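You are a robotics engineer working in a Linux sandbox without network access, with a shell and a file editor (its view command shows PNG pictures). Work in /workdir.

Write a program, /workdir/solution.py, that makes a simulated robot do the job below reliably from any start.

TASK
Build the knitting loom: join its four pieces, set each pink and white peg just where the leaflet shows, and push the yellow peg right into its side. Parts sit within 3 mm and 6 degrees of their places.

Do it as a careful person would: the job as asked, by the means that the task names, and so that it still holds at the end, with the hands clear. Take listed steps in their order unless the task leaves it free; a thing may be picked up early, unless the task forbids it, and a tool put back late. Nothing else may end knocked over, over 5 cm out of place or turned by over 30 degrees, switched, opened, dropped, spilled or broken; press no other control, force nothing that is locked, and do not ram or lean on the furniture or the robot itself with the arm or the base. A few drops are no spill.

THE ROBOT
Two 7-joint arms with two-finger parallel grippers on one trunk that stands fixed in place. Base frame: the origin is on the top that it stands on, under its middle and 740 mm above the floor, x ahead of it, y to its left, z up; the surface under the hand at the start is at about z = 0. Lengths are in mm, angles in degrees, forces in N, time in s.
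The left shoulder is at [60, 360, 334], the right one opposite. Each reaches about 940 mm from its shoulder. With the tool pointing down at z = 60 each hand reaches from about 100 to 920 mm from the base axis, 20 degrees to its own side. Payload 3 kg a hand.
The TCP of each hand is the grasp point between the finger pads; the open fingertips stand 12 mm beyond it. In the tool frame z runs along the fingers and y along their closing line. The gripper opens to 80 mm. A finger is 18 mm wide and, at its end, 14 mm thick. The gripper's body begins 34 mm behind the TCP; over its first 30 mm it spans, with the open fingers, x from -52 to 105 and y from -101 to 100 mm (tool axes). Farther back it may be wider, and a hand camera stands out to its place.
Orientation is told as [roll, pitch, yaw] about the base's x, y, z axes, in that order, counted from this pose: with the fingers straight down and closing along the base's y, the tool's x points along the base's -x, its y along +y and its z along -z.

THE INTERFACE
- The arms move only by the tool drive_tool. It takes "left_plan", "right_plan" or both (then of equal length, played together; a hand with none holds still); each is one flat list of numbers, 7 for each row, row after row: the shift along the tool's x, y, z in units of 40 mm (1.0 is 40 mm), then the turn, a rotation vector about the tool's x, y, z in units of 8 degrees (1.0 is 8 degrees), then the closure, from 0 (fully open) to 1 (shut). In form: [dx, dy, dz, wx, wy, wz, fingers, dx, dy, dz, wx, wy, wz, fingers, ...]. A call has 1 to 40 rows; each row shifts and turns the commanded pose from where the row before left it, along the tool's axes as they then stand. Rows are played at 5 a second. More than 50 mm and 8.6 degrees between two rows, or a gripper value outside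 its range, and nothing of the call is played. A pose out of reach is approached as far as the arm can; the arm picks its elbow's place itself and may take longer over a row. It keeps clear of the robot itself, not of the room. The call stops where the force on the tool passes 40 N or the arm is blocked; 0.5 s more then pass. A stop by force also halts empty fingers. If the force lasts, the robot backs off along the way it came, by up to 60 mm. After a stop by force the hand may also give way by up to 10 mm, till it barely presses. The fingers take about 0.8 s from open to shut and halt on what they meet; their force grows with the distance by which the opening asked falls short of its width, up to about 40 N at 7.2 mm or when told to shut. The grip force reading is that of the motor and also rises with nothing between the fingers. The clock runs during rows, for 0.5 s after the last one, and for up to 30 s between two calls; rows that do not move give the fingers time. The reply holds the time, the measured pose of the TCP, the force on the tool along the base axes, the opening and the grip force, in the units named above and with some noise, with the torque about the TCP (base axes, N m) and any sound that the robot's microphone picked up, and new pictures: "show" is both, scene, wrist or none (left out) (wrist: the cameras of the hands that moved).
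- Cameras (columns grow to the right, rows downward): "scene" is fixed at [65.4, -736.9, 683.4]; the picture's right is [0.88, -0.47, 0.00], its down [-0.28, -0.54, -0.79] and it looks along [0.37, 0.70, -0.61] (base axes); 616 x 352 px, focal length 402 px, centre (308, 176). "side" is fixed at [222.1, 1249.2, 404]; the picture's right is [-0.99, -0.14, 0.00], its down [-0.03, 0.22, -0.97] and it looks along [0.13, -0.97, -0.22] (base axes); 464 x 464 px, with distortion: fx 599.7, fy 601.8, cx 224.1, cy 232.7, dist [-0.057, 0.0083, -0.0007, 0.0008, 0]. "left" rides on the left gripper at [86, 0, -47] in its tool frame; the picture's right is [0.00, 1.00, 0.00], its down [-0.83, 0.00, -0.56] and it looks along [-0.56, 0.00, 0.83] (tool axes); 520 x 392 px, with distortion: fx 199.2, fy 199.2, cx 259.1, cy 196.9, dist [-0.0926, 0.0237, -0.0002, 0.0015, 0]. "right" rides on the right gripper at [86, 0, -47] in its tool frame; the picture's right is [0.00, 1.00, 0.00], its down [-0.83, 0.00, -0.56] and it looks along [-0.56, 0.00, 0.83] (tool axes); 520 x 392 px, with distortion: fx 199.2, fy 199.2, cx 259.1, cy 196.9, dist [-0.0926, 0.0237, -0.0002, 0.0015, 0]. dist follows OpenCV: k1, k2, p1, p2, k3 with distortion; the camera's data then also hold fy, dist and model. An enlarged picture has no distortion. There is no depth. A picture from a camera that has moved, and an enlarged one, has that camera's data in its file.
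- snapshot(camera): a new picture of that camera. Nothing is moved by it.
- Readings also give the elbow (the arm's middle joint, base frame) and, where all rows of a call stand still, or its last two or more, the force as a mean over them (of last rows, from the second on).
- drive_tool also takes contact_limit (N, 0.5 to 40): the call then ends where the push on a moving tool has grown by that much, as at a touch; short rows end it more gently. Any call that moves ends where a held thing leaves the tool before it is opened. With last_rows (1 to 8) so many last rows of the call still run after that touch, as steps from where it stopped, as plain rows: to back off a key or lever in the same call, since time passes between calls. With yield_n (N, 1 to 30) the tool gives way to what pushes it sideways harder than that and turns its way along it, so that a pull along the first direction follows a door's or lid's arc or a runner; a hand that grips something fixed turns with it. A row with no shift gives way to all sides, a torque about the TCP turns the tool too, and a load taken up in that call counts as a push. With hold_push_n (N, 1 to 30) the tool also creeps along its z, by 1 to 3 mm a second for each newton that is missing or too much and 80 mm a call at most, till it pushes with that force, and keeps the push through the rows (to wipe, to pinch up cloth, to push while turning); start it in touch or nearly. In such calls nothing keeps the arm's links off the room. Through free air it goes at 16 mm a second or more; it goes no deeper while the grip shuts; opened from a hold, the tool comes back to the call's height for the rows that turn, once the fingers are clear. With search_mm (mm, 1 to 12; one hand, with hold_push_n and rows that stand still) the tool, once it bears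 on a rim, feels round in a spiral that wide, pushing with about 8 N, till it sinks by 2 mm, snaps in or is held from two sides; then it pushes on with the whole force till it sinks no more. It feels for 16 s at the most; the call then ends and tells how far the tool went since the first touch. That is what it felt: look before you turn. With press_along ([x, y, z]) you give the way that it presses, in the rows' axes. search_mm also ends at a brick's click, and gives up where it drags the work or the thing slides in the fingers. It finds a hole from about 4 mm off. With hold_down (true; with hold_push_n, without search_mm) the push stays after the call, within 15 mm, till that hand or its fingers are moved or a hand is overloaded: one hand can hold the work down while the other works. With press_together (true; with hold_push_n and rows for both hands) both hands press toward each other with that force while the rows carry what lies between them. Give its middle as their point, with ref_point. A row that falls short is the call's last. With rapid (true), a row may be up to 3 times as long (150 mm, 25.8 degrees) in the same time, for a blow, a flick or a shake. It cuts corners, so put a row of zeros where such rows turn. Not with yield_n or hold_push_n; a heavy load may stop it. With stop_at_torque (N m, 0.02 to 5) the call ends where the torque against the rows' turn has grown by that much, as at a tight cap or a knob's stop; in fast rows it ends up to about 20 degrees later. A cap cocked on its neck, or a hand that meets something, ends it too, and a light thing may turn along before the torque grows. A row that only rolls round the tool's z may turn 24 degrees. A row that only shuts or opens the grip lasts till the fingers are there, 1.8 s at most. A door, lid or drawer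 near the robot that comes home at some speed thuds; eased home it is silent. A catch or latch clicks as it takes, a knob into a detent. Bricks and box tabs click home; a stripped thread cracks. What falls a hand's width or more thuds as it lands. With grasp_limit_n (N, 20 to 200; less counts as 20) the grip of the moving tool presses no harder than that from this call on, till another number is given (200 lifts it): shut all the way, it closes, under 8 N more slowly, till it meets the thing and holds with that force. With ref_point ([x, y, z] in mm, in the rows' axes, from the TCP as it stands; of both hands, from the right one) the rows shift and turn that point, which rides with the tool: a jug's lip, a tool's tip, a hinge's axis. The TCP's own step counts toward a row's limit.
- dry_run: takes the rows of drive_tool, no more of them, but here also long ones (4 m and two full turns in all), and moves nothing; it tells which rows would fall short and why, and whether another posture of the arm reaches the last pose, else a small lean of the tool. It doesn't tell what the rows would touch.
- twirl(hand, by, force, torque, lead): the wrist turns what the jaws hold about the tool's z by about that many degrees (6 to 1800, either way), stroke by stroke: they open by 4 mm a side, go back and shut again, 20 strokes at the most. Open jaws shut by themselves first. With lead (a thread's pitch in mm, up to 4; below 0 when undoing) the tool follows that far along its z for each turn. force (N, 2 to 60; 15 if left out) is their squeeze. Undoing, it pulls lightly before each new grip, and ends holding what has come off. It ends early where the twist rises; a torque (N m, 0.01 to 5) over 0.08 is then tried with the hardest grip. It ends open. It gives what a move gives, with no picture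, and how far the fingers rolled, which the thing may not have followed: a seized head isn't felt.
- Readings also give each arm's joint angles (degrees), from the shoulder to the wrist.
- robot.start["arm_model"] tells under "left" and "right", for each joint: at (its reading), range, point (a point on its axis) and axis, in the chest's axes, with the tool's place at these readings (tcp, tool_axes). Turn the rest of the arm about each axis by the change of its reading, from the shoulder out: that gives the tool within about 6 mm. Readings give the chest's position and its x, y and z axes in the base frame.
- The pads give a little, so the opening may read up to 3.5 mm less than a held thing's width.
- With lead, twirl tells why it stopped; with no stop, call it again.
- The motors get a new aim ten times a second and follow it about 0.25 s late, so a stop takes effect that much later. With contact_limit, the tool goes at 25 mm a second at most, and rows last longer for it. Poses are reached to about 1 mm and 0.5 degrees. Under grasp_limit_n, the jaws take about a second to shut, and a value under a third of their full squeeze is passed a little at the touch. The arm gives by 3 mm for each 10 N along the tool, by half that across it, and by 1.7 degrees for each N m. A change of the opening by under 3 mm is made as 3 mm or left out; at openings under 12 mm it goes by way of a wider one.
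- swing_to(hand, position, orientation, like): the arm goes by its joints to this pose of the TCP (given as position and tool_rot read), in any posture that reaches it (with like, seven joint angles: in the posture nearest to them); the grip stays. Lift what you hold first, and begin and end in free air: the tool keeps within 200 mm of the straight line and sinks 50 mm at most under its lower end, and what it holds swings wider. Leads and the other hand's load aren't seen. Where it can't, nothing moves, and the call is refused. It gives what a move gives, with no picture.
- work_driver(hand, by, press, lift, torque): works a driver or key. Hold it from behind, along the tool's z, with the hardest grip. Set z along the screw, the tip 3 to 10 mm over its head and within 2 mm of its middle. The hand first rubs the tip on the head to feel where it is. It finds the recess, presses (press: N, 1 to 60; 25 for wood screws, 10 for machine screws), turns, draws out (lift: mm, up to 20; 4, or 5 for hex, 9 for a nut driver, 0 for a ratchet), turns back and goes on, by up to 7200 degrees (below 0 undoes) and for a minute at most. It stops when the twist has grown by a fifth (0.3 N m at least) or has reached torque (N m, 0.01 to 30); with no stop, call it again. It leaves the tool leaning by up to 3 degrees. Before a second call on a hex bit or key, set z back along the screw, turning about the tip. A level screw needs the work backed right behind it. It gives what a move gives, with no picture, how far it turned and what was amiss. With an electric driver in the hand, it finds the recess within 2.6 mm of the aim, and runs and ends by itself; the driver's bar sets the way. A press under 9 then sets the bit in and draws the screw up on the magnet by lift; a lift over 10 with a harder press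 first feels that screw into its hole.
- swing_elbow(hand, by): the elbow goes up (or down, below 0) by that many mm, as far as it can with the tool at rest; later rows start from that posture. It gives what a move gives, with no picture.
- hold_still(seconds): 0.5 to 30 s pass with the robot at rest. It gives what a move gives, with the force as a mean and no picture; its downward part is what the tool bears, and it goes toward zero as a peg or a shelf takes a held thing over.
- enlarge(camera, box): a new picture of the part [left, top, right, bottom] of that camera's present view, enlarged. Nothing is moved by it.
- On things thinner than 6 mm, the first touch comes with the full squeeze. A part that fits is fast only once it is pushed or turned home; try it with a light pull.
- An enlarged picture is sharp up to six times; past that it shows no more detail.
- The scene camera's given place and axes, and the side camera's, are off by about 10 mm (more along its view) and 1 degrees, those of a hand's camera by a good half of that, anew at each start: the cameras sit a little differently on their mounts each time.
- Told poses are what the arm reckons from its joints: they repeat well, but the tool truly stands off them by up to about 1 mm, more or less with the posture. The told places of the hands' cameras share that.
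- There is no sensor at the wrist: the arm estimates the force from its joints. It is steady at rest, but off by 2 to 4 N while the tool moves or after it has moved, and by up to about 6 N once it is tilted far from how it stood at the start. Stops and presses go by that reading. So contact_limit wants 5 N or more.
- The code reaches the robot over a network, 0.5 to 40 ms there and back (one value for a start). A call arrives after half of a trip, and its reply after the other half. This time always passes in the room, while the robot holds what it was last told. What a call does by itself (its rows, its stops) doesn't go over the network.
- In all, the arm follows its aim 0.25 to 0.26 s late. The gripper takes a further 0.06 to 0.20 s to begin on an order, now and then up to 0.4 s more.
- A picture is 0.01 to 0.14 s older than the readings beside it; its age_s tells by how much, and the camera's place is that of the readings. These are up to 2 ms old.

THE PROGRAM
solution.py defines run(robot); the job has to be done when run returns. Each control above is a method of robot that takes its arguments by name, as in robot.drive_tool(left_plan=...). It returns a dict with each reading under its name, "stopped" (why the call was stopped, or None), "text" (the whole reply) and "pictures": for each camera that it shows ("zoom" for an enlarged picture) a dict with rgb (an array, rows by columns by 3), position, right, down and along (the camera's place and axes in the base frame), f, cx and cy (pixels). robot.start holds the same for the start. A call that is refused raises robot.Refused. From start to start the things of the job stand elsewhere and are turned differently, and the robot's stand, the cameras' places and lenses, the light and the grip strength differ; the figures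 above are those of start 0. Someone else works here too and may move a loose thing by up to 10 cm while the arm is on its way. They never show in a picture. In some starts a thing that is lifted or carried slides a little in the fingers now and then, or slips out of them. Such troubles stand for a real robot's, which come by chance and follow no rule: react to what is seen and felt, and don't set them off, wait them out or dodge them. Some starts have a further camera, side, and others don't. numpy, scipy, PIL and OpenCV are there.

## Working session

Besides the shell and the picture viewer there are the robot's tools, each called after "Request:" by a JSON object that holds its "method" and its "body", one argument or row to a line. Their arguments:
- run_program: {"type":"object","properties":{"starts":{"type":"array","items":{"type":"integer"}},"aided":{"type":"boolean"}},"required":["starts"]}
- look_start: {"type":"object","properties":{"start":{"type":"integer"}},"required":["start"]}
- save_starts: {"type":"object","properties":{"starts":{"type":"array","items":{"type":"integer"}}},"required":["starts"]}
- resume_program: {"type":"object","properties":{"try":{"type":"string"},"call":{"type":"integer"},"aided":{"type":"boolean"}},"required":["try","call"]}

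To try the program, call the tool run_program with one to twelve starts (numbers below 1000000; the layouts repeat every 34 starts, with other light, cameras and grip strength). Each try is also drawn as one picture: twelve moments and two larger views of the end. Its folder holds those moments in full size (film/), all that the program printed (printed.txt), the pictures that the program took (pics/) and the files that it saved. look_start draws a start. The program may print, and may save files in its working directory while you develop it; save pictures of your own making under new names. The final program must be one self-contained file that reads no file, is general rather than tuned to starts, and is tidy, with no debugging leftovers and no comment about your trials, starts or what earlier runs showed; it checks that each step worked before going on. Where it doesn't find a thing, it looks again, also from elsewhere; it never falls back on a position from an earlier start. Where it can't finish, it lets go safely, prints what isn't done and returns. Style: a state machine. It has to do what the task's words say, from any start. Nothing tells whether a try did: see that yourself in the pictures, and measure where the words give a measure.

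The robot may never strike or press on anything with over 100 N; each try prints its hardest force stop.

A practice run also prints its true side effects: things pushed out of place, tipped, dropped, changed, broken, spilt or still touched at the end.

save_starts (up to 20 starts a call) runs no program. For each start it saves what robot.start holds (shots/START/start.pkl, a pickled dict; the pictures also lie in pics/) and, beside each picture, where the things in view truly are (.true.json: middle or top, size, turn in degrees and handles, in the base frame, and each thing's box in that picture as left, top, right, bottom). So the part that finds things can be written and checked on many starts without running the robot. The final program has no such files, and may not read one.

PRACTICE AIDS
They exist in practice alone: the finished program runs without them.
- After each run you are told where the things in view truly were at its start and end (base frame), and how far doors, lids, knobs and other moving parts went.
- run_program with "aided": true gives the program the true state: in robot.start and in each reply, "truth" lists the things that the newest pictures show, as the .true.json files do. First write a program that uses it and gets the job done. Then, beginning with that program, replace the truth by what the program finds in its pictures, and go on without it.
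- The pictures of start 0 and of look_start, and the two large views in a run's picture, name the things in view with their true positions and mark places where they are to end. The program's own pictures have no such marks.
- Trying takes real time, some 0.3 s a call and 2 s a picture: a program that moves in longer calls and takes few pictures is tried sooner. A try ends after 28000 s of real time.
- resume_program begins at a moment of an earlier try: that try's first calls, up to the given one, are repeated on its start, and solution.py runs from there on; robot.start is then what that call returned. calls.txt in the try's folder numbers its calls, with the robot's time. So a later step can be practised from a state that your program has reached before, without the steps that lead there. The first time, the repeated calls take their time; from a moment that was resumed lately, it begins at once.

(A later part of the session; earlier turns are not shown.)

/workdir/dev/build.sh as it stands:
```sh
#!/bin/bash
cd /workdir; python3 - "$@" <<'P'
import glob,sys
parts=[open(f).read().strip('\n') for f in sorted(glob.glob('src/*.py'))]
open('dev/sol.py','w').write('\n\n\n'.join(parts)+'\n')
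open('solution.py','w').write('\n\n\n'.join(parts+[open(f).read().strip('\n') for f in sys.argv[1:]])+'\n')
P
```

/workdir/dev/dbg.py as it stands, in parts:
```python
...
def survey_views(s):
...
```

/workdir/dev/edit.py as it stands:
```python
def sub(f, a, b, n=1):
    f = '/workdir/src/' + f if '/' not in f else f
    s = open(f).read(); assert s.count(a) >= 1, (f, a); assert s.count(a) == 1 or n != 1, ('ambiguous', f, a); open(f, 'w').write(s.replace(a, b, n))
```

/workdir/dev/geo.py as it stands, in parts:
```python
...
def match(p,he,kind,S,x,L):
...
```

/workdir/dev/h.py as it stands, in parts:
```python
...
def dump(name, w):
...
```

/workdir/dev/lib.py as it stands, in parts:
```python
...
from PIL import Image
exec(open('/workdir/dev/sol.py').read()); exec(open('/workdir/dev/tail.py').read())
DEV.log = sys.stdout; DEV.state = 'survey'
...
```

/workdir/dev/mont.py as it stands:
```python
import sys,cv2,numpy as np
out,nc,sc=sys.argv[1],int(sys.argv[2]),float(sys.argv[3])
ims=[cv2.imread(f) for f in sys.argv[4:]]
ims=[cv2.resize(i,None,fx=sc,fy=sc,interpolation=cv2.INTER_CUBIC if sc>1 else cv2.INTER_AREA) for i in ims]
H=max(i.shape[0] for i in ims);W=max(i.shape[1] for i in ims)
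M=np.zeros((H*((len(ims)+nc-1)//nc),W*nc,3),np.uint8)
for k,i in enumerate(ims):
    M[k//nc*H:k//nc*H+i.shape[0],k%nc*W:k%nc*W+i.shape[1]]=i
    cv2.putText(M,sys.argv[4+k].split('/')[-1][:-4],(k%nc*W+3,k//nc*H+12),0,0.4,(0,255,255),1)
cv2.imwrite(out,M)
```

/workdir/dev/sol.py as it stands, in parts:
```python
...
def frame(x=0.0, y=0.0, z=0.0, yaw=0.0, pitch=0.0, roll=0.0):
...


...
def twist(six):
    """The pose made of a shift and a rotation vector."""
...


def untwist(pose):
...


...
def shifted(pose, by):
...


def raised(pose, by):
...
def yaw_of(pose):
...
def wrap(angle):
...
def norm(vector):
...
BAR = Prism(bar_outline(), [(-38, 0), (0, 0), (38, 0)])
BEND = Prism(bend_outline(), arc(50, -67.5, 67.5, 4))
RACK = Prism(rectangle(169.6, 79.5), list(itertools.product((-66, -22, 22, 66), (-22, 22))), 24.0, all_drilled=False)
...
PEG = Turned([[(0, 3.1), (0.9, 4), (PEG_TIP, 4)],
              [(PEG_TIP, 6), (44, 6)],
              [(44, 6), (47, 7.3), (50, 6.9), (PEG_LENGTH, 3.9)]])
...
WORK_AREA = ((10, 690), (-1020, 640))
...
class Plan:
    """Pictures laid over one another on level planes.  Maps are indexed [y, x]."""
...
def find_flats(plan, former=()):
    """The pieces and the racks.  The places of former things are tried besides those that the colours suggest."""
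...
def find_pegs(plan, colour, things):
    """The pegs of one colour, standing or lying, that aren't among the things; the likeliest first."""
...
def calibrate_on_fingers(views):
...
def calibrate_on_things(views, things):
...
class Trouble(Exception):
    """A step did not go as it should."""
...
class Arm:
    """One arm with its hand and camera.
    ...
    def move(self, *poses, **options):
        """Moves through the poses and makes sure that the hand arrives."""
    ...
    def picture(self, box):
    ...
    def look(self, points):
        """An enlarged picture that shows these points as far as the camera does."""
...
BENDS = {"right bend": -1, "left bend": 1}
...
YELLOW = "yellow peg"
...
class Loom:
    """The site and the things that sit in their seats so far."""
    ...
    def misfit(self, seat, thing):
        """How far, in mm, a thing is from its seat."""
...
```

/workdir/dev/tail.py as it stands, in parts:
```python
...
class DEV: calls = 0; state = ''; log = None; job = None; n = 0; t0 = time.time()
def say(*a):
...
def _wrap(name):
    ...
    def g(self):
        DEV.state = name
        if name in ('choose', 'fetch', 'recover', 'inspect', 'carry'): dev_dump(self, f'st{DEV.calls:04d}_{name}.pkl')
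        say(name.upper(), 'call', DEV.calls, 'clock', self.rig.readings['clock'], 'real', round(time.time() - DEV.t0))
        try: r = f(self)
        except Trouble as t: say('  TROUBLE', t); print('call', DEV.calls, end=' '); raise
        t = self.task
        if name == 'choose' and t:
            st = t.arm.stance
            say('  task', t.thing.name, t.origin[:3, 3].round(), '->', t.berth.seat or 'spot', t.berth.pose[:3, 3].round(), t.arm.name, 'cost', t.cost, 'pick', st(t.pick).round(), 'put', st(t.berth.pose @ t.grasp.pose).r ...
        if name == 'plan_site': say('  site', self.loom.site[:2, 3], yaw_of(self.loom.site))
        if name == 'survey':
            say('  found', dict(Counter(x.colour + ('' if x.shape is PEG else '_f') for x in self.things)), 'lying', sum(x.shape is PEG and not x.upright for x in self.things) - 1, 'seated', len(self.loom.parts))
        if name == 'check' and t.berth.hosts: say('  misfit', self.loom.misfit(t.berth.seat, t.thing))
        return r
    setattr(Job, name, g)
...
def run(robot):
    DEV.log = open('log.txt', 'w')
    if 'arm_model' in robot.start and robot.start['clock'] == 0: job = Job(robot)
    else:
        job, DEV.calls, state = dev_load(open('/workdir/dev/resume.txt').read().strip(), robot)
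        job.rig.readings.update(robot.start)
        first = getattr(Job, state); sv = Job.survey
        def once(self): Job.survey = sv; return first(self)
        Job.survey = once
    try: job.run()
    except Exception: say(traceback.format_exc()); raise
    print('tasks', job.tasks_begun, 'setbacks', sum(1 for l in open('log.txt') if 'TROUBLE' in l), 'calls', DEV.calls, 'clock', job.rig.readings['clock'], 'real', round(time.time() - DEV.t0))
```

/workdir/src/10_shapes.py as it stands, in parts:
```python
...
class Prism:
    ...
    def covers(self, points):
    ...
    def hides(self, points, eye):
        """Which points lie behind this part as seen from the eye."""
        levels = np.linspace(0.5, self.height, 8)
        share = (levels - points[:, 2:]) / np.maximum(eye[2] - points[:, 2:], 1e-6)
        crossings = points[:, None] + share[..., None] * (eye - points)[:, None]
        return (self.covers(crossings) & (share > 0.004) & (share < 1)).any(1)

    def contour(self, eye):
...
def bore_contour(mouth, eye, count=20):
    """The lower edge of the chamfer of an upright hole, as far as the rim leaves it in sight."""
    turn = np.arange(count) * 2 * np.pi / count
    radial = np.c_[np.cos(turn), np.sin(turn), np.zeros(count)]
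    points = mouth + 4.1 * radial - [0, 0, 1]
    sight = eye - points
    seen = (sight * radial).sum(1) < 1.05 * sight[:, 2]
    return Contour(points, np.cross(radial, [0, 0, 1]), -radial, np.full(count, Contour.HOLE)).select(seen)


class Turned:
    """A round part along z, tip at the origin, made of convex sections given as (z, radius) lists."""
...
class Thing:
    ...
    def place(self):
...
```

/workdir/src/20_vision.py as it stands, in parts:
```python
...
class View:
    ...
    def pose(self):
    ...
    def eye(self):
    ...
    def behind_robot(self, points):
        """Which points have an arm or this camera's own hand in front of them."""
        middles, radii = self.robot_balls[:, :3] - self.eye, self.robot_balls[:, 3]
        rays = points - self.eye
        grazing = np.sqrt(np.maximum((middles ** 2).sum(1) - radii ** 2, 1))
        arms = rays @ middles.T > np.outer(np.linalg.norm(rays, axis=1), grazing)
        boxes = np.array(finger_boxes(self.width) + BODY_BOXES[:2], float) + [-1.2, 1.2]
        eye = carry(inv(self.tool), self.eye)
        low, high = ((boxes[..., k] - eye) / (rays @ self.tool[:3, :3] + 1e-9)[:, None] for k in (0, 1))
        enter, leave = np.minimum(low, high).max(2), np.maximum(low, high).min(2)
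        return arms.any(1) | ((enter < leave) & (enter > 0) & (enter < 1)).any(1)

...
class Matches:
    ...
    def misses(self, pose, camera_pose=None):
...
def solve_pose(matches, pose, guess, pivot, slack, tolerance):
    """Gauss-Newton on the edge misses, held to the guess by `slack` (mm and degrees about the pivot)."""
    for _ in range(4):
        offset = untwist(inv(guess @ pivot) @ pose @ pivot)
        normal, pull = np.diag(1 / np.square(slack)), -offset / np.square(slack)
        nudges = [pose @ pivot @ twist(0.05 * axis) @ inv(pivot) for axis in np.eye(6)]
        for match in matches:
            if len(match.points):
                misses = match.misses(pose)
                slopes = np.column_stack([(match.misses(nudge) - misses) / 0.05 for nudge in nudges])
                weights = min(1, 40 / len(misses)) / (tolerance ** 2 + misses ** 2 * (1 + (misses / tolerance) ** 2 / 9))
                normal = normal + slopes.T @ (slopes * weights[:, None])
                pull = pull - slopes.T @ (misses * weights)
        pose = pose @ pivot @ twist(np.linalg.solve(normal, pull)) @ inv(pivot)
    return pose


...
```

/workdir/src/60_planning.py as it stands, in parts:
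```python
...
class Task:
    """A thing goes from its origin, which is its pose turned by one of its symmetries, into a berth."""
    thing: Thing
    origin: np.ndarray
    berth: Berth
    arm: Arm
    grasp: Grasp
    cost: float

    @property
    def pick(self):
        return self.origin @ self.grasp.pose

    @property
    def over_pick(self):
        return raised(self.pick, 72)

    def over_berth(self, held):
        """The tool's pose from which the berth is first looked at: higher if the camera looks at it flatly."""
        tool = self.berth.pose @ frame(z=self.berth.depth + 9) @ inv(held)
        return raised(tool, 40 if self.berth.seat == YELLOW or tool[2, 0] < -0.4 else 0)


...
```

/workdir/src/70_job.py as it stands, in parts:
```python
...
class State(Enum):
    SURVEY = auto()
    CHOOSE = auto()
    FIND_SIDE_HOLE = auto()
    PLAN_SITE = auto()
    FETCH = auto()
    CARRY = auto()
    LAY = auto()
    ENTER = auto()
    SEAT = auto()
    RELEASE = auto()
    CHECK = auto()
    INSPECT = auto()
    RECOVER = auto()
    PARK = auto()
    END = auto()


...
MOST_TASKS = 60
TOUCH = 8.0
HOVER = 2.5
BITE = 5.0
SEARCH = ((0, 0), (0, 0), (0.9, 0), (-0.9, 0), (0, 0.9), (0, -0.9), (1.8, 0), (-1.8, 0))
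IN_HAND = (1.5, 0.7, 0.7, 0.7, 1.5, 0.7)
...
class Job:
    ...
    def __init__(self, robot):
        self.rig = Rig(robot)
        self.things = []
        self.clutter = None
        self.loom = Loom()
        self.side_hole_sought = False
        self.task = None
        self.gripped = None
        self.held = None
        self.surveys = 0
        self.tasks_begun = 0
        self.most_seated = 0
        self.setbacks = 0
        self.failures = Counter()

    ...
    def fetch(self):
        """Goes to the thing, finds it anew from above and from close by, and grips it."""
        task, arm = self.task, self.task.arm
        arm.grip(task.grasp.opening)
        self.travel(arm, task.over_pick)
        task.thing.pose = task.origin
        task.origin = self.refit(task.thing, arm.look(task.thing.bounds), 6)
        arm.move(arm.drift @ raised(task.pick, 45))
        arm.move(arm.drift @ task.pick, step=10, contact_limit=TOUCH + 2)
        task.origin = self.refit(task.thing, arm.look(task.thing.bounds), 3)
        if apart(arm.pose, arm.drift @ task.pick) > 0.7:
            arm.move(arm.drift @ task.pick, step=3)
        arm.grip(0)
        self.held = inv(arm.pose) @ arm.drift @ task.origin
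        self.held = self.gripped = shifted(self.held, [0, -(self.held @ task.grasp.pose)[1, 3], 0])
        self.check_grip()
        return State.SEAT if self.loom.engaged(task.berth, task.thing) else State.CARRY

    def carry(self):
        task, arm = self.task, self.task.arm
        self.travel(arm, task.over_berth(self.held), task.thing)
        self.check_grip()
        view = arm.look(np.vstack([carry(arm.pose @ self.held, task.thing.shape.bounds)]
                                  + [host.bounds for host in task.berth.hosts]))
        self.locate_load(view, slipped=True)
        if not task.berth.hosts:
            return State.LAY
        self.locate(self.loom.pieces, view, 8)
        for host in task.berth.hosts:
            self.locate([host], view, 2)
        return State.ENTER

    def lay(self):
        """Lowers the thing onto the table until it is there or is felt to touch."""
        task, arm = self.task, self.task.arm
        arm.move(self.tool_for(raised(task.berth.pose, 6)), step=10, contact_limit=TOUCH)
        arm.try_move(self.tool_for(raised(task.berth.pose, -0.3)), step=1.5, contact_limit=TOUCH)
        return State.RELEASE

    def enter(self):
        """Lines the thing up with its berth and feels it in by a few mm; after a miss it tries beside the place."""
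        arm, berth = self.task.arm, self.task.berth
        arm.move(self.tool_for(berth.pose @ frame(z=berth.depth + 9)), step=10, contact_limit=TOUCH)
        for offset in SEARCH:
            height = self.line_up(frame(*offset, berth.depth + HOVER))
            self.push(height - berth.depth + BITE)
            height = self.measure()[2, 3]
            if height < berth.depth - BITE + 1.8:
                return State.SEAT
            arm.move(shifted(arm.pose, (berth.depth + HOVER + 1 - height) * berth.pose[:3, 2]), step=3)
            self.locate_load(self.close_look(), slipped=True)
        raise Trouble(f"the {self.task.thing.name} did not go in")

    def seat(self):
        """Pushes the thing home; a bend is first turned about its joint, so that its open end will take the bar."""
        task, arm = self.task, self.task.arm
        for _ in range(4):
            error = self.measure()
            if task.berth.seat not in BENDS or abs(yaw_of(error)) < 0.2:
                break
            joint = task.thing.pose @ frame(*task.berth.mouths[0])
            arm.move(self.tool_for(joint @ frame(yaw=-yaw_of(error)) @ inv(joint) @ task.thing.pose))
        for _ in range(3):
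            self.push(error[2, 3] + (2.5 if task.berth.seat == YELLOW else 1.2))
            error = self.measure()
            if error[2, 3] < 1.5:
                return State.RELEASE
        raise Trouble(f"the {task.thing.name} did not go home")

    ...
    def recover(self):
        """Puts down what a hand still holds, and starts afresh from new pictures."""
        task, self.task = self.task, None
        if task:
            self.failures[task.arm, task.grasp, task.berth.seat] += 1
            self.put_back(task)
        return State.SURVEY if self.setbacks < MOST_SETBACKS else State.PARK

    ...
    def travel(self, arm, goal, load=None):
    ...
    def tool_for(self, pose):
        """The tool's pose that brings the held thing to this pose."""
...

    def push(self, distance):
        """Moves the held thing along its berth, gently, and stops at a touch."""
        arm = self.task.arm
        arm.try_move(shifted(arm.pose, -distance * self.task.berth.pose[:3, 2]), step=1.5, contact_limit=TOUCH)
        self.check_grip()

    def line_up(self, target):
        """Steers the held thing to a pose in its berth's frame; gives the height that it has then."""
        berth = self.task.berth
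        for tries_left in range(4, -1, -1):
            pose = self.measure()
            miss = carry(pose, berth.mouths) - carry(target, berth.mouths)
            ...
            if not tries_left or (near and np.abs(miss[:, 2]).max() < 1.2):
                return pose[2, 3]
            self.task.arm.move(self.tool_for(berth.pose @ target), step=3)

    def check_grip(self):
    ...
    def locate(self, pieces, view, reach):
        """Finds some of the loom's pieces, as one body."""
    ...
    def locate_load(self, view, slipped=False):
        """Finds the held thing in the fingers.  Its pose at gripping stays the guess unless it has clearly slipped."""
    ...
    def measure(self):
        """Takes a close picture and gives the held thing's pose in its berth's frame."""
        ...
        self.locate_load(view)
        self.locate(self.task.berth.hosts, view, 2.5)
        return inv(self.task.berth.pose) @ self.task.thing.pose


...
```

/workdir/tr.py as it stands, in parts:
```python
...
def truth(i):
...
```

```bash
cd /workdir && grep -A4 "FETCH call 346" runs/029_start4/log.txt; grep -A200 "^CHOOSE call 1[5-9][0-9]" runs/029_start11/log.txt | cut -c1-190 | tail -130 | grep -v "^LAY\|^RELEASE\|^CHECK" | head -120; ls runs/029_start4/d03[45]*
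```

```text
FETCH call 346 clock 386.6 real 517
      fit 349 T pink r 6 q 1.0 n 69 [-0.5   0.77 -0.68] [-0.15  0.35 -0.  ]
      fit 352 T pink r 3 q 0.0 n 0 [0. 0. 0.] [ 0. -0. -0.]
  TROUBLE the pink peg is not where it was
RECOVER call 352 clock 394.8 real 524
    meas [-0.68  0.56 24.4   0.1   0.23 -0.37] F [ 1.9 -0.1 -0.3] w 29.8
      fit 167 P teal r 2 q 1.0 n 84 [0.11 0.09 0.84] [-0.02  0.2  -0.  ]
      fit 167 G teal r 2.5 q 0.92 n 74 [ 0.02 -0.31 -1.08] [0.04 0.27 0.02]
    meas [ 0.51 -0.54 25.15  0.02 -0.28  0.1 ] F [-0.5  0.9 -1.6] w 29.8
      fit 169 P teal r 2 q 0.97 n 86 [0.21 0.04 0.75] [0.1  0.17 0.06]
      fit 169 G teal r 2.5 q 0.89 n 74 [ 0.05  0.1  -0.88] [0.01 0.3  0.04]
    meas [ 0.31  0.33 23.96 -0.12 -0.31  0.04] F [-1.2 -0.8 -0.8] w 29.8
      fit 171 P teal r 2 q 1.0 n 86 [0.17 0.1  0.75] [-0.01  0.18 -0.  ]
      fit 171 G teal r 2.5 q 0.92 n 74 [ 0.06  0.14 -0.84] [-0.03  0.29 -0.08]
    meas [ 0.02 -0.44 25.07 -0.01  0.16  0.16] F [ 0.6  0.6 -1.5] w 29.8
      fit 173 P teal r 2 q 0.98 n 94 [0.08 0.08 0.71] [-0.34  0.15  0.09]
      fit 173 G teal r 2.5 q 0.84 n 82 [ 0.37  0.54 -0.98] [0.02 0.25 0.03]
    meas [-0.15  0.03 19.49  0.2   0.56 -0.04] F [ 0.6 -0.3  3.5] w 29.8
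      fit 175 P teal r 7 q 0.99 n 89 [0.24 0.1  0.89] [0.02 0.42 0.03]
      fit 176 P teal r 2 q 0.97 n 89 [0.25 0.1  0.83] [0.03 0.38 0.03]
      fit 176 G teal r 2.5 q 0.87 n 75 [ 0.07 -0.08 -0.91] [-0.04  0.3   0.14]
    meas [-0.59  0.04 22.69 -0.05  0.36 -0.05] F [-1.1  3.2 -2. ] w 29.8
      fit 178 P teal r 2 q 0.97 n 86 [0.18 0.12 0.87] [-0.11  0.34  0.  ]
      fit 178 G teal r 2.5 q 0.9 n 72 [ 0.07  0.04 -1.01] [ 0.03  0.3  -0.04]
    meas [-0.53  0.17 24.73  0.06  0.36 -0.  ] F [0.3 1.6 0.3] w 29.8
      fit 180 P teal r 2 q 0.98 n 88 [0.15 0.13 0.89] [-0.09  0.38  0.01]
      fit 180 G teal r 2.5 q 0.9 n 73 [-0.15 -0.04 -0.88] [-0.05  0.34  0.07]
    meas [ 0.    0.04 23.98  0.1  -0.14 -0.07] F [ 0.2  0.9 -1.7] w 29.8
      fit 182 P teal r 2 q 0.97 n 94 [0.06 0.1  0.74] [-0.1   0.27  0.07]
      fit 182 G teal r 2.5 q 0.91 n 81 [ 0.31  0.27 -1.24] [-0.1   0.23 -0.15]
    meas [ 0.01  0.02 20.1   0.04  0.08 -0.01] F [-1.7 -0.9  3.4] w 29.8
      fit 184 P teal r 7 q 0.99 n 89 [0.24 0.04 0.72] [0.08 0.32 0.11]
      fit 185 P teal r 2 q 0.97 n 89 [0.28 0.05 0.73] [0.03 0.37 0.1 ]
      fit 185 G teal r 2.5 q 0.88 n 77 [-0.07  0.07 -1.03] [0.01 0.24 0.14]
    meas [-0.37 -0.15 22.84 -0.03 -0.17 -0.14] F [ 0.7  1.6 -2. ] w 29.8
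      fit 187 P teal r 2 q 0.92 n 84 [0.32 0.02 0.69] [0.23 0.38 0.11]
      fit 187 G teal r 2.5 q 0.87 n 75 [-0.04 -0.03 -0.75] [-0.01  0.33  0.01]
    meas [ 0.88 -0.24 25.02 -0.24 -0.1  -0.16] F [ 0.3  1.8 -2.1] w 29.8
      fit 189 P teal r 2 q 0.97 n 86 [0.21 0.08 0.81] [-0.11  0.4   0.1 ]
      fit 189 G teal r 2.5 q 0.9 n 77 [ 0.14 -0.03 -0.74] [ 0.06  0.29 -0.04]
    meas [ 0.98 -0.03 24.44  0.1  -0.04 -0.12] F [ 0.3  1.8 -2.2] w 29.8
    ! 190 drive_tool stopped in row 5 (right hand): the force on the tool changed by as much as was asked; the commanded pose now lies on the row's line, as far along as the tool got  [[0.0,
      fit 191 P teal r 2 q 0.97 n 91 [0.21 0.06 0.6 ] [0.19 0.17 0.09]
      fit 191 G teal r 2.5 q 0.93 n 84 [ 0.29  0.17 -1.08] [0.06 0.19 0.08]
    meas [ 1.2  -0.24 21.31 -0.23 -0.66 -0.16] F [ 0.  -1.4 -0.2] w 29.8
      fit 193 P teal r 7 q 1.0 n 84 [0.17 0.06 0.86] [0.06 0.35 0.09]
      fit 194 P teal r 2 q 1.0 n 84 [0.18 0.07 0.77] [0.04 0.28 0.1 ]
      fit 194 G teal r 2.5 q 0.88 n 76 [ 0.22  0.01 -0.88] [0.05 0.29 0.03]
    meas [ 0.84  0.75 25.45 -0.1   0.01 -0.18] F [ 1.1  1.8 -0.7] w 29.8
      fit 196 P teal r 2 q 0.98 n 86 [0.14 0.1  0.86] [-0.22  0.39  0.09]
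      fit 196 G teal r 2.5 q 0.92 n 75 [-0.29  0.   -0.75] [ 0.09  0.27 -0.05]
    meas [-0.44 -0.79 23.75  0.6   0.1   0.3 ] F [ 0.1  1.  -1.3] w 29.8
      fit 198 P teal r 2 q 0.97 n 86 [0.25 0.09 0.71] [-0.08  0.31  0.06]
      fit 198 G teal r 2.5 q 0.89 n 72 [ 0.18  0.22 -1.1 ] [-0.07  0.37  0.03]
    meas [-1.41  0.23 25.58 -0.19 -0.06 -0.27] F [ 0.3 -1.9 -1.6] w 29.8
      fit 200 P teal r 2 q 0.99 n 88 [0.2  0.12 0.8 ] [-0.06  0.36  0.03]
      fit 200 G teal r 2.5 q 0.9 n 70 [ 0.28 -0.09 -0.9 ] [-0.06  0.44 -0.03]
    meas [-1.4   0.4  23.87 -0.19  0.03  0.27] F [-1.   0.2 -1.6] w 29.8
      fit 202 P teal r 2 q 0.94 n 86 [0.24 0.03 0.77] [0.07 0.39 0.12]
      fit 202 G teal r 2.5 q 0.93 n 70 [ 0.23 -0.06 -0.83] [ 0.05  0.26 -0.03]
    meas [-0.37  0.42 24.64 -0.33  0.06  0.22] F [ 0.2 -1.  -1.6] w 29.8
      fit 204 P teal r 2 q 1.0 n 86 [-0.18  0.07  0.53] [-0.03 -0.18  0.09]
      fit 204 G teal r 2.5 q 0.9 n 83 [-0.07  0.16 -1.35] [-0.13  0.12  0.1 ]
    meas [-0.15 -0.22 17.23  0.08 -0.71 -0.2 ] F [0.8 1.3 0. ] w 29.8
SEAT call 204 clock 244.5 real 320
      fit 205 P teal r 2 q 1.0 n 86 [-0.16  0.02  0.6 ] [ 0.01 -0.12  0.13]
      fit 205 G teal r 2.5 q 0.84 n 81 [ 0.06  0.01 -1.37] [-0.09  0.08 -0.01]
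    meas [-0.13 -0.25 17.24  0.04 -0.62 -0.22] F [0.8 1.3 0. ] w 29.8
      fit 207 P teal r 2 q 0.81 n 177 [-0.18  0.18  0.55] [ 0.03  0.07 -0.03]
      fit 207 G teal r 2.5 q 0.83 n 138 [-0.33  0.17 -1.11] [ 0.12 -0.05  0.32]
    meas [-0.24 -0.39  0.08  0.02 -0.24 -0.38] F [-0.3  0.9  0.1] w 29.8
      fit 209 P teal r 9.1 q 0.82 n 197 [ 0.12 -0.09  0.29] [0.18 0.42 0.04]
      fit 211 G purple+teal r 7 q 0.85 n 673 [ 0.41  0.58 -1.45] [ 0.01 -0.14 -0.27]
      fit 211 G teal r 2 q 0.87 n 413 [-0.12 -0.07 -1.33] [-0.04 -0.08  0.03]
      fit 211 P teal r 6 q 0.87 n 215 [ 0.43  0.07 -1.03] [-0.06 -0.06 -0.08]
  misfit 1.52
CHOOSE call 211 clock 250.8 real 332
  task pink peg [ 395. -102.    5.] -> pink peg 6 [389. 307.   7.] left cost 1.59 pick [-57. 588.  16. -60.  45.   0.] put [ -8. 334.  43. -96. -43.   0.]
FETCH call 214 clock 260.5 real 344
      fit 218 T pink r 6 q 1.0 n 155 [-0.1   0.92  0.14] [-0.12  0.1  -0.18]
      fit 221 T pink r 3 q 0.98 n 157 [ 0.05 -0.12 -0.09] [-0.02  0.03 -0.02]
CARRY call 222 clock 276.3 real 355
      fit 224 T pink r 7 q 0.71 n 73 [-1.14 -0.01  1.37] [-0.13  0.11  0.27]
      fit 224 G purple+teal r 8 q 0.79 n 949 [-1.9   0.05 -0.84] [ 0.07  0.12 -0.33]
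      fit 224 G teal r 2 q 0.85 n 235 [ 0.07 -0.05 -0.73] [ 0.12  0.17 -0.31]
ENTER call 224 clock 281.0 real 362
      fit 226 T pink r 2 q 0.77 n 74 [-0.37 -0.09  0.66] [-0.13 -0.88  0.07]
      fit 226 G teal r 2.5 q 0.77 n 176 [1.61 0.97 0.04] [-0.01 -0.07 -0.18]
    meas [ 1.22 -0.79 22.82 -0.05 -1.13  0.36] F [-3.7 -1.2  3.6] w 10.9
      fit 228 T pink r 2 q 0.78 n 77 [ 0.   -0.    0.33] [-0.02 -0.24 -0.03]
      fit 228 G teal r 2.5 q 0.56 n 155 [-0.13  0.23  0.13] [-0.27 -0.09  0.76]
    meas [-0.3  -0.23 16.56 -0.33  0.81 -0.77] F [-3.2 -0.7  2.7] w 10.9
      fit 230 T pink r 2 q 0.74 n 61 [-0.31  0.03  0.53] [ 0.01 -0.37 -0.12]
      fit 230 G teal r 2.5 q 0.5 n 119 [-0.56  0.05 -0.54] [-0.07  0.4   0.85]
    meas [ 0.47  1.33 10.33  0.09  0.6  -1.56] F [-2.1 -0.7  2.9] w 10.9
SEAT call 230 clock 286.4 real 369
      fit 231 T pink r 2 q 0.77 n 62 [-0.17  0.06  0.4 ] [ 0.2   0.15 -0.14]
      fit 231 G teal r 2.5 q 0.49 n 119 [-0.03 -0.03 -0.53] [-0.05  0.39  0.88]
    meas [ 0.58  1.85 10.3  -0.06  1.11 -2.55] F [-2.1 -0.7  2.9] w 10.9
    ! 232 drive_tool stopped in row 8 (left hand): the force on the tool changed by as much as was asked; the commanded pose now lies on the row's line, as far along as the tool got  [[-0.5,
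      fit 233 T pink r 2 q 0.4 n 52 [-0.67  0.22  0.96] [ 0.24 -1.19 -0.42]
      fit 233 T pink r 7 q 0.37 n 62 [ 3.35 -0.39 -3.73] [ 1.25 20.73 -0.65]
  TROUBLE the pink peg is not seen in the hand
RECOVER call 233 clock 288.8 real 374
SURVEY call 238 clock 299.3 real 384
  found {'teal_f': 3, 'wood_f': 3, 'purple_f': 1, 'pink': 7, 'white': 7, 'yellow': 1} lying 1 seated 4
CHOOSE call 289 clock 332.1 real 451
  task pink peg [ 395. -102.    5.] -> pink peg 3 [424. 119.   8.] left cost 1.51 pick [-57. 588.  16. -61.  45.  -0.] put [-33. 429.  45. -41. -43.   0.]
FETCH call 290 clock 332.1 real 471
      fit 293 T pink r 6 q 0.98 n 154 [-0.21  0.86  0.39] [-0.15  0.09  0.02]
      fit 296 T pink r 3 q 0.94 n 156 [ 0.34 -0.44  0.27] [ 0.05 -0.04  0.09]
CARRY call 297 clock 374.4 real 482
      fit 299 T pink r 7 q 0.88 n 77 [-1.41  0.32  1.56] [ 0.76  0.73 -0.49]
      fit 299 G purple+teal r 8 q 0.85 n 354 [-0.95  1.06 -0.12] [ 0.06 -0.08 -0.11]
      fit 299 G teal r 2 q 0.95 n 243 [ 0.78 -0.71 -0.63] [-0.03  0.07  0.05]
ENTER call 299 clock 379.3 real 488
      fit 301 T pink r 2 q 0.77 n 77 [-0.74  0.19  0.83] [ 0.22  0.78 -0.28]
      fit 301 G teal r 2.5 q 0.58 n 168 [-0.02  0.68 -0.08] [-0.2  -0.04  0.2 ]
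    meas [-0.12  0.04 22.08  0.28  0.34  0.27] F [-4.4 -0.3  2.8] w 10.9
      fit 303 T pink r 2 q 0.78 n 74 [-2.36  0.21  1.6 ] [ 0.03  1.21 -0.12]
      fit 303 G teal r 2.5 q 0.42 n 144 [-0.17  0.57 -0.52] [-0.34 -0.02 -0.09]
    meas [ 2.08 -0.33 17.98  0.25  0.52 -0.04] F [-5.4 -0.1  2.7] w 10.9
      fit 305 T pink r 2 q 0.78 n 77 [ 1.28 -0.07 -0.4 ] [ 0.1  -0.61 -0.09]
      fit 305 G teal r 2.5 q 0.41 n 148 [-0.15  0.68 -0.24] [0.12 0.12 0.62]
    meas [-0.69 -0.46 15.9   0.23 -1.06 -0.68] F [-4.2 -0.6  3.8] w 10.9
runs/029_start4/d0340_seat.jpg
runs/029_start4/d0342_release.jpg
runs/029_start4/d0344_check.jpg
runs/029_start4/d0349_fetch.jpg
runs/029_start4/d0352_fetch.jpg
```

```bash
cd /workdir && python3 dev/mont.py pics/m.png 3 0.6 runs/029_start4/d0349_fetch.jpg runs/029_start4/d0352_fetch.jpg runs/029_start11/d0221*.jpg runs/029_start11/d022[468]*.jpg runs/029_start11/d023[03]*.jpg runs/029_start11/d0301*.jpg
```

```text
(no output)
```

View /workdir/pics/m.png

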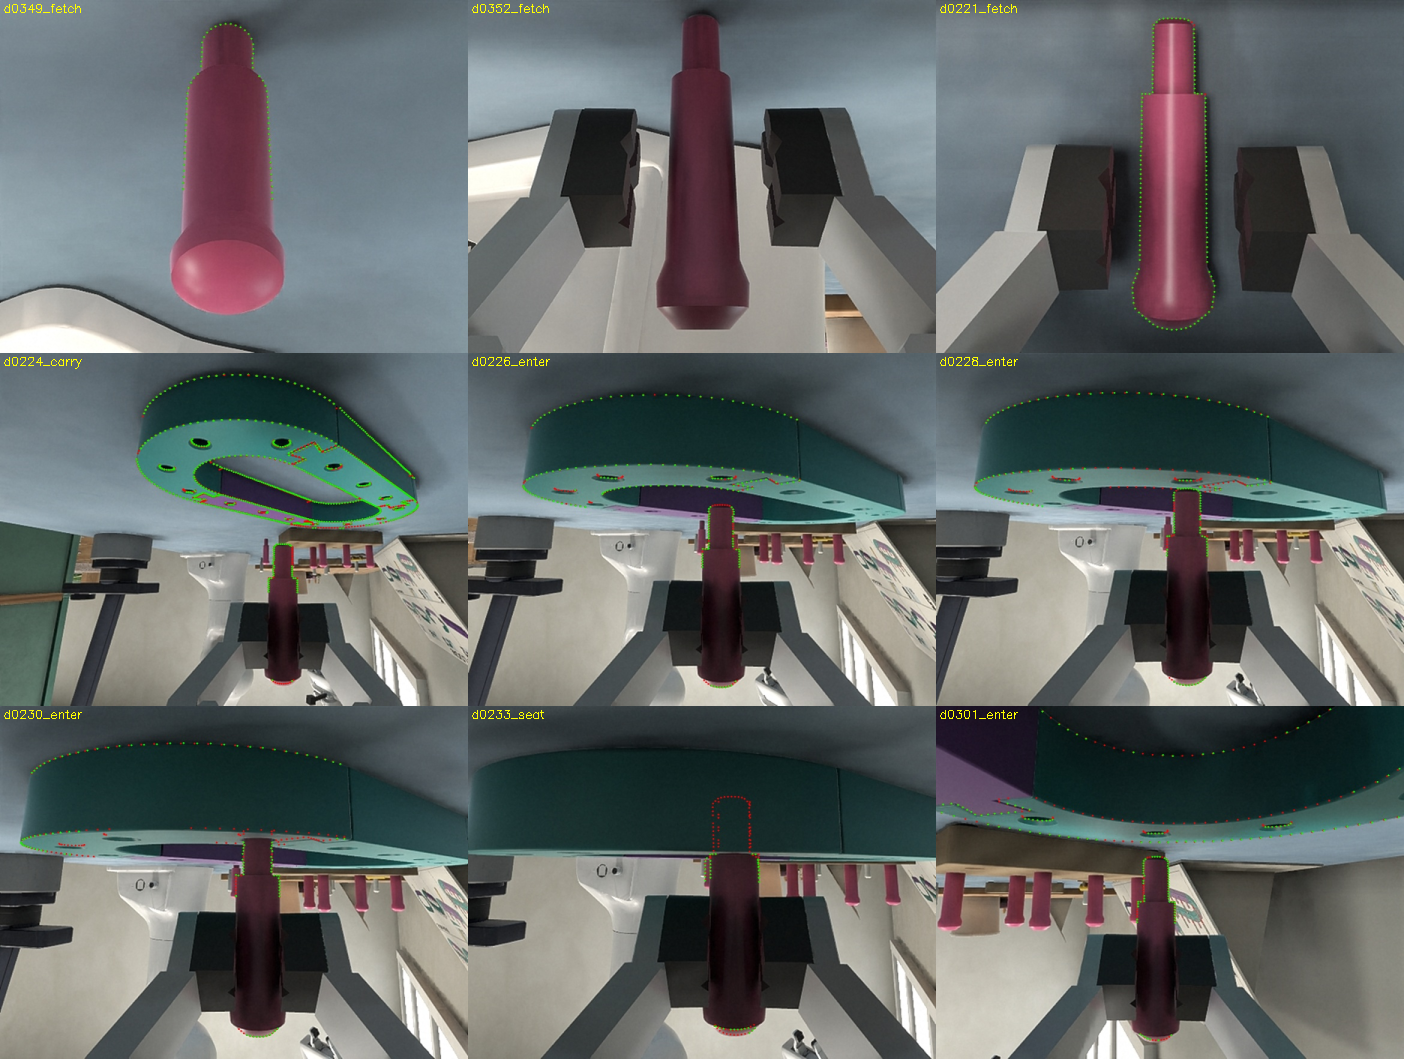

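```bash
cd /workdir && cat > /tmp/e.py <<'EOF'
import sys; sys.path.insert(0, '/workdir/dev')
from edit import sub
sub('20_vision.py', """        grazing = np.sqrt(np.maximum((middles ** 2).sum(1) - radii ** 2, 1))
        arms = rays @ middles.T > np.outer(np.linalg.norm(rays, axis=1), grazing)
""", """        lengths = np.linalg.norm(rays, axis=1, keepdims=True)
        ahead = rays @ middles.T / lengths
        run = np.clip(ahead, 0, lengths)
        arms = (middles ** 2).sum(1) - 2 * run * ahead + run ** 2 < radii ** 2
""")
sub('10_shapes.py', """        levels = np.linspace(0.5, self.height, 8)
        share = (levels - points[:, 2:]) / np.maximum(eye[2] - points[:, 2:], 1e-6)
        crossings = points[:, None] + share[..., None] * (eye - points)[:, None]
        return (self.covers(crossings) & (share > 0.004) & (share < 1)).any(1)
""", """        sight = eye - points
        to_top = np.clip((self.height - points[:, 2:]) / np.maximum(sight[:, 2:], 1e-6), 0, 1)
        share = to_top * [0.03, 0.08, 0.16, 0.3, 0.45, 0.6, 0.8, 1]
        crossings = points[:, None] + share[..., None] * sight[:, None]
        return (self.covers(crossings) & (share > 0.004)).any(1)
""")
sub('20_vision.py', '''    """Gauss-Newton on the edge misses, held to the guess by `slack` (mm and degrees about the pivot)."""
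    for _ in range(4):
        offset = untwist(inv(guess @ pivot) @ pose @ pivot)
        normal, pull = np.diag(1 / np.square(slack)), -offset / np.square(slack)
''', '''    """Gauss-Newton on the edge misses, held to the guess by `slack` (mm and degrees about the pivot).

    A seventh unknown is by how many pixels blur and shading make the shape look fatter or thinner all round.
    """
    stiffness = 1 / np.square([*slack, 0.4])
    for _ in range(4):
        normal, pull = np.diag(stiffness), -np.r_[untwist(inv(guess @ pivot) @ pose @ pivot), 0] * stiffness
''')
sub('20_vision.py', "slopes = np.column_stack([(match.misses(nudge) - misses) / 0.05 for nudge in nudges])",
    "slopes = np.column_stack([*((match.misses(nudge) - misses) / 0.05 for nudge in nudges),\n                                          np.ones(len(misses))])")
sub('20_vision.py', "twist(np.linalg.solve(normal, pull))", "twist(np.linalg.solve(normal, pull)[:6])")
sub('60_planning.py', '''    def over_berth(self, held):
        """The tool's pose from which the berth is first looked at: higher if the camera looks at it flatly."""
        tool = self.berth.pose @ frame(z=self.berth.depth + 9) @ inv(held)
        return raised(tool, 40 if self.berth.seat == YELLOW or tool[2, 0] < -0.4 else 0)
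''', '''    @property
    def slanted(self):
        """Whether the camera will be too low at the berth to see the top of the loom well."""
        return (self.berth.pose @ self.grasp.pose)[2, 0] < -0.4

    def over_berth(self, held):
        """The tool's pose from which the berth is looked at first."""
        tool = self.berth.pose @ frame(z=self.berth.depth + 9) @ inv(held)
        return raised(tool, 40 if self.berth.seat == YELLOW or self.slanted else 0)
''')
J = '70_job.py'
s = open('/workdir/src/' + J).read()
a, b = s.index('    def carry(self'), s.index('    def lay(self')
s = s[:a] + '''    def carry(self):
        task = self.task
        self.travel(task.arm, task.over_berth(self.held), task.thing)
        self.misses = 0
        return State.AIM

    def aim(self):
        """Finds the thing in the hand and its berth in one wide picture."""
        task, arm = self.task, self.task.arm
        self.check_grip()
        view = arm.look(np.vstack([carry(arm.pose @ self.held, task.thing.shape.bounds)]
                                  + [host.bounds for host in task.berth.hosts]))
        self.locate_load(view, slipped=True)
        if not task.berth.hosts:
            return State.LAY
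        self.locate(self.loom.pieces, view, 8)
        for host in task.berth.hosts:
            self.locate([host], view, 2)
        return State.ENTER

''' + s[b:]
a, b = s.index('    def enter(self'), s.index('    def seat(self')
s = s[:a] + '''    def enter(self):
        """Lines the thing up with its berth and feels it in by a few mm; after a miss it aims beside the place."""
        task, arm, berth = self.task, self.task.arm, self.task.berth
        over = task.over_berth(self.held)
        arm.move(self.tool_for(berth.pose @ frame(z=berth.depth + 9)),
                 self.tool_for(berth.pose @ frame(z=berth.depth + HOVER + 1)), step=10, contact_limit=TOUCH)
        self.push(self.line_up(frame(*SEARCH[self.misses], berth.depth + HOVER)) - berth.depth + BITE)
        height = self.measure()[2, 3]
        if height < berth.depth - BITE / 2:
            return State.SEAT
        arm.move(shifted(arm.pose, (berth.depth + 9 - height) * berth.pose[:3, 2]), arm.drift @ over, step=5)
        self.misses += 1
        if self.misses == len(SEARCH):
            raise Trouble(f"the {task.thing.name} did not go in")
        return State.AIM

''' + s[b:]
open('/workdir/src/' + J, 'w').write(s)
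sub(J, "    LAY = auto()\n", "    AIM = auto()\n    LAY = auto()\n")
sub(J, "        self.held = None\n        self.surveys", "        self.held = None\n        self.misses = 0\n        self.surveys")
sub(J, "TOUCH = 8.0\n", "TOUCH = 10.0\n")
sub(J, "BITE = 5.0\n", "BITE = 8.5\n")
sub(J, "contact_limit=TOUCH + 2", "contact_limit=TOUCH")
sub(J, """            self.task.arm.move(self.tool_for(berth.pose @ target), step=3)
""", """            self.nudge(berth.pose @ target)
""")
sub(J, """            arm.move(self.tool_for(joint @ frame(yaw=-yaw_of(error)) @ inv(joint) @ task.thing.pose))
""", """            self.nudge(joint @ frame(yaw=-yaw_of(error)) @ inv(joint) @ task.thing.pose)
""")
sub(J, "        task, arm = self.task, self.task.arm\n        for _ in range(4):\n            error", "        task = self.task\n        for _ in range(4):\n            error")
sub(J, '''    def push(self, distance):''', '''    def nudge(self, pose):
        """Moves the held thing toward a pose; a small step is cut short, as sticking joints tend to overshoot it."""
        arm = self.task.arm
        step = untwist(inv(arm.pose) @ self.tool_for(pose))
        arm.move(arm.pose @ twist(step - np.clip(0.4 * step, -0.4, 0.4)), step=3)

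    def push(self, distance):''')
sub(J, """        self.locate(self.task.berth.hosts, view, 2.5)
""", """        if not self.task.slanted:
            self.locate(self.task.berth.hosts, view, 2.5)
""")
T = '/workdir/dev/tail.py'
sub(T, "        if name == 'check' and t.berth.hosts: say('  misfit', self.loom.misfit(t.berth.seat, t.thing))\n", """        if name == 'aim' and t.berth.seat == 'teal bar':
            a, b = map(open_socket, t.berth.hosts, BENDS); say('  gap error', norm(a - b) - 125.0, [wrap(yaw_of(h.pose) - yaw_of(t.berth.pose) - k) for h, k in zip(t.berth.hosts, (0, 180))])
""")
sub(T, "_shc = ", """_take = Loom.take
def take(self, seat, thing):
    if DEV.state == 'check' and seat != 'purple bar': say('  seated', seat, 'misfit', self.misfit(seat, thing), carry(inv(self.berth(seat).pose), thing.pose[:3, 3]))
    _take(self, seat, thing)
Loom.take = take
_shc = """)
EOF
python3 /tmp/e.py && bash dev/build.sh dev/tail.py && cat dev/r_find.sh; cat dev/t_find.py
```

```text
(OMP_NUM_THREADS=1 python3 t_find.py 0 0 1 2 4 8 10 > o1.txt 2>&1 &  OMP_NUM_THREADS=1 python3 t_find.py 1 12 14 17 22 23 25 > o2.txt 2>&1; wait); cat o1.txt o2.txt
python3 mont.py ../pics/m.png 1 1 ../pics/m0.png ../pics/m1.png
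from dbg import *
import time
sys.path.insert(0,'..'); from tr import truth
ims=[]
for s in map(int,sys.argv[2:]):
    V,C=survey_views(s); t=time.time(); cams=list(C.values())
    calibrate_on_fingers(V)
    P=Plan(V,WORK_AREA)
    things=find_flats(P); n0=len(things); calibrate_on_things(V,things); things=find_flats(P); print(n0,end=' '); T=truth(s)
    err=lambda p:min(norm(np.array(t['centre'])-p.place) for t in T)
    print(s,' '.join(f"{err(th)if th.shape is not RACK else 0:.1f}/{np.mean([f.quality for f in fit_each(th,V,3)]):.2f}" for th in things))
    for c in('pink','white','yellow'):
        pg=find_pegs(P,c,things); things+=pg
        print('    ',c,len(pg),' '.join(f"{'L' if not p.upright else 'R' if p.pose[2,3]>5 else 'S'}{p.score:.2f}" for p in pg[5:]),end=' | ')
        for p in pg[6:9] if c=='white' else []:
            v=max(V,key=lambda v:v.shows(p.balls()[:,:3]).sum()); u=np.int32(v.project(p.place)*2)+100
            im=cv2.copyMakeBorder(draw(v,[(PEG,Fit(p.pose,0))],2),100,100,100,100,0)[u[1]-90:u[1]+90,u[0]-90:u[0]+90].copy()
            cv2.putText(im,f'{s} {p.score:.2f}',(3,14),0,.5,(0,255,255),1); ims.append(im)
    print('missed',[t['centre'] for t in T if min(norm(np.array(t['centre'])-p.place) for p in things)>3],round(time.time()-t,1))
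    pickle.dump(([c.error for c in cams],[(th.colour,[BAR,BEND,RACK,PEG].index(th.shape),th.pose) for th in things]),open(f'cal{s}.pkl','wb'))
if ims: sheet(ims,9,f'/workdir/pics/m{sys.argv[1]}.png')
```

```bash
cd /workdir/dev && cat > t_find.py <<'EOF'
from dbg import *
import time
sys.path.insert(0,'..'); from tr import truth
for s in map(int,sys.argv[2:]):
    V,C=survey_views(s); t=time.time(); cams=list(C.values())
    calibrate_on_fingers(V)
    P=Plan(V,WORK_AREA)
    things=find_flats(P); n0=len(things); calibrate_on_things(V,things); things=find_flats(P); T=truth(s)
    err=lambda p:min(norm(np.array(t['centre'])-p.place) for t in T)
    print(s,n0,' '.join(f"{err(th):.1f}" for th in things if th.shape is not RACK), end=' | ')
    for c in('pink','white','yellow'):
        pg=find_pegs(P,c,things); things+=pg
        print(c,''.join('L' if not p.upright else 'R' if p.pose[2,3]>5 else 'S' for p in pg),end=' ')
    print('missed',[t['centre'] for t in T if min(norm(np.array(t['centre'])-p.place) for p in things)>3],round(time.time()-t,1), flush=True)
    pickle.dump(([c.error for c in cams],[(th.colour,[BAR,BEND,RACK,PEG].index(th.shape),th.pose) for th in things]),open(f'cal{s}.pkl','wb'))
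EOF
sed -i '2d' r_find.sh; bash r_find.sh
```

```text
0 6 0.2 0.4 0.6 0.6 | pink RRRSSLL white RSRRSSL yellow L missed [] 35.5
1 6 0.7 0.7 0.8 0.7 | pink RRRRRSS white RRRRLSS yellow L missed [] 35.6
2 6 1.6 0.9 1.1 0.6 | pink RRRRSRR white RRRRRRS yellow L missed [] 28.2
4 6 1.0 1.1 1.1 0.2 | pink RRRRRRS white RRRRSSR yellow L missed [] 29.8
8 6 1.0 0.7 0.7 1.1 | pink RRRRRSS white RRSSSRR yellow L missed [] 36.8
10 6 1.5 1.0 0.9 0.6 | pink RRRRSSS white RSSSSRS yellow L missed [] 36.8
12 6 0.8 1.0 0.7 0.5 | pink RRSSSSS white RRSSSSR yellow L missed [] 32.7
14 6 1.3 0.8 1.2 1.1 | pink RRRRRSS white LRLSRSS yellow L missed [] 38.5
17 6 0.8 0.5 0.7 0.8 | pink RRRRSRS white RSSSSSS yellow L missed [] 30.4
22 6 0.6 0.5 0.2 0.3 | pink RRRRRRS white RSSSSLS yellow L missed [] 39.2
23 6 0.9 0.8 0.1 1.0 | pink RRRSRRS white RSSSRRS yellow L missed [] 34.5
25 6 0.7 0.4 0.5 0.7 | pink RRRRRSS white RRLSLRS yellow L missed [] 38.0
```

```bash
cd /workdir && cat > dev/sum.py <<'EOF'
"""dev/sum.py RUNPREFIX: short summary of each log"""
import sys, glob, re
for d in sorted(glob.glob(f'/workdir/runs/{sys.argv[1]}*')):
    L = open(d + '/log.txt').read().splitlines(); print('==', d.split('/')[-1])
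    cur = ''; aims = 0
    for l in L:
        if l.startswith('  task'):
            w = l.split(); m = re.search(r'task (\w+ \w+) \[(.*?)\] -> (.*?) \[.*?\] (\w+) cost (\S+) pick \[(.*?)\] put \[(.*?)\]', l)
            if cur: print(cur)
            cur = f"{call:>4} {m[1] if m[3]=='spot' else m[3]}{'>spot' if m[3]=='spot' else ''} {m[4][0]} c{float(m[5]):.1f} L{float(m[6].split()[4]):.0f}/{float(m[7].split()[4]):.0f} "
        elif l.startswith('CHOOSE'): call = l.split()[2]
        elif l.startswith('ENTER'): cur += 'e'
        elif l.startswith('  gap'): cur += f"(gap {l.split()[2]})"
        elif l.startswith('  seated'): cur += ' ok ' + l.split('misfit')[1].split()[0]
        elif l.startswith('  TROUBLE') or l.startswith('  rock'): cur += f'\n   !! {last} {l.strip()}'
        elif l.startswith('    !') and 'changed by as much' not in l: cur += '\n   !! ' + l.strip()[:110]
        elif l.startswith('  found') or l.startswith('  site'): cur += '\n   ' + l.strip()
        elif l.startswith('    dry'): cur += 'd'
        elif l.startswith('INSPECT') or l.startswith('PARK') or 'Error' in l: cur += '\n' + l
        if re.match('[A-Z_]+ call', l): last = ' '.join(l.split()[:3])
    print(cur)
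EOF
python3 - <<'EOF'
import sys; sys.path.insert(0, '/workdir/dev')
from edit import sub
sub('/workdir/dev/tail.py', "_shc = ", """_try = Arm.try_move
def try_move(self, *p, **k):
    if DEV.state == 'release' and k.get('contact_limit'): say('  rock')
    return _try(self, *p, **k)
Arm.try_move = try_move
_shc = """)
EOF
bash dev/build.sh dev/tail.py
```

```text
(no output)
```

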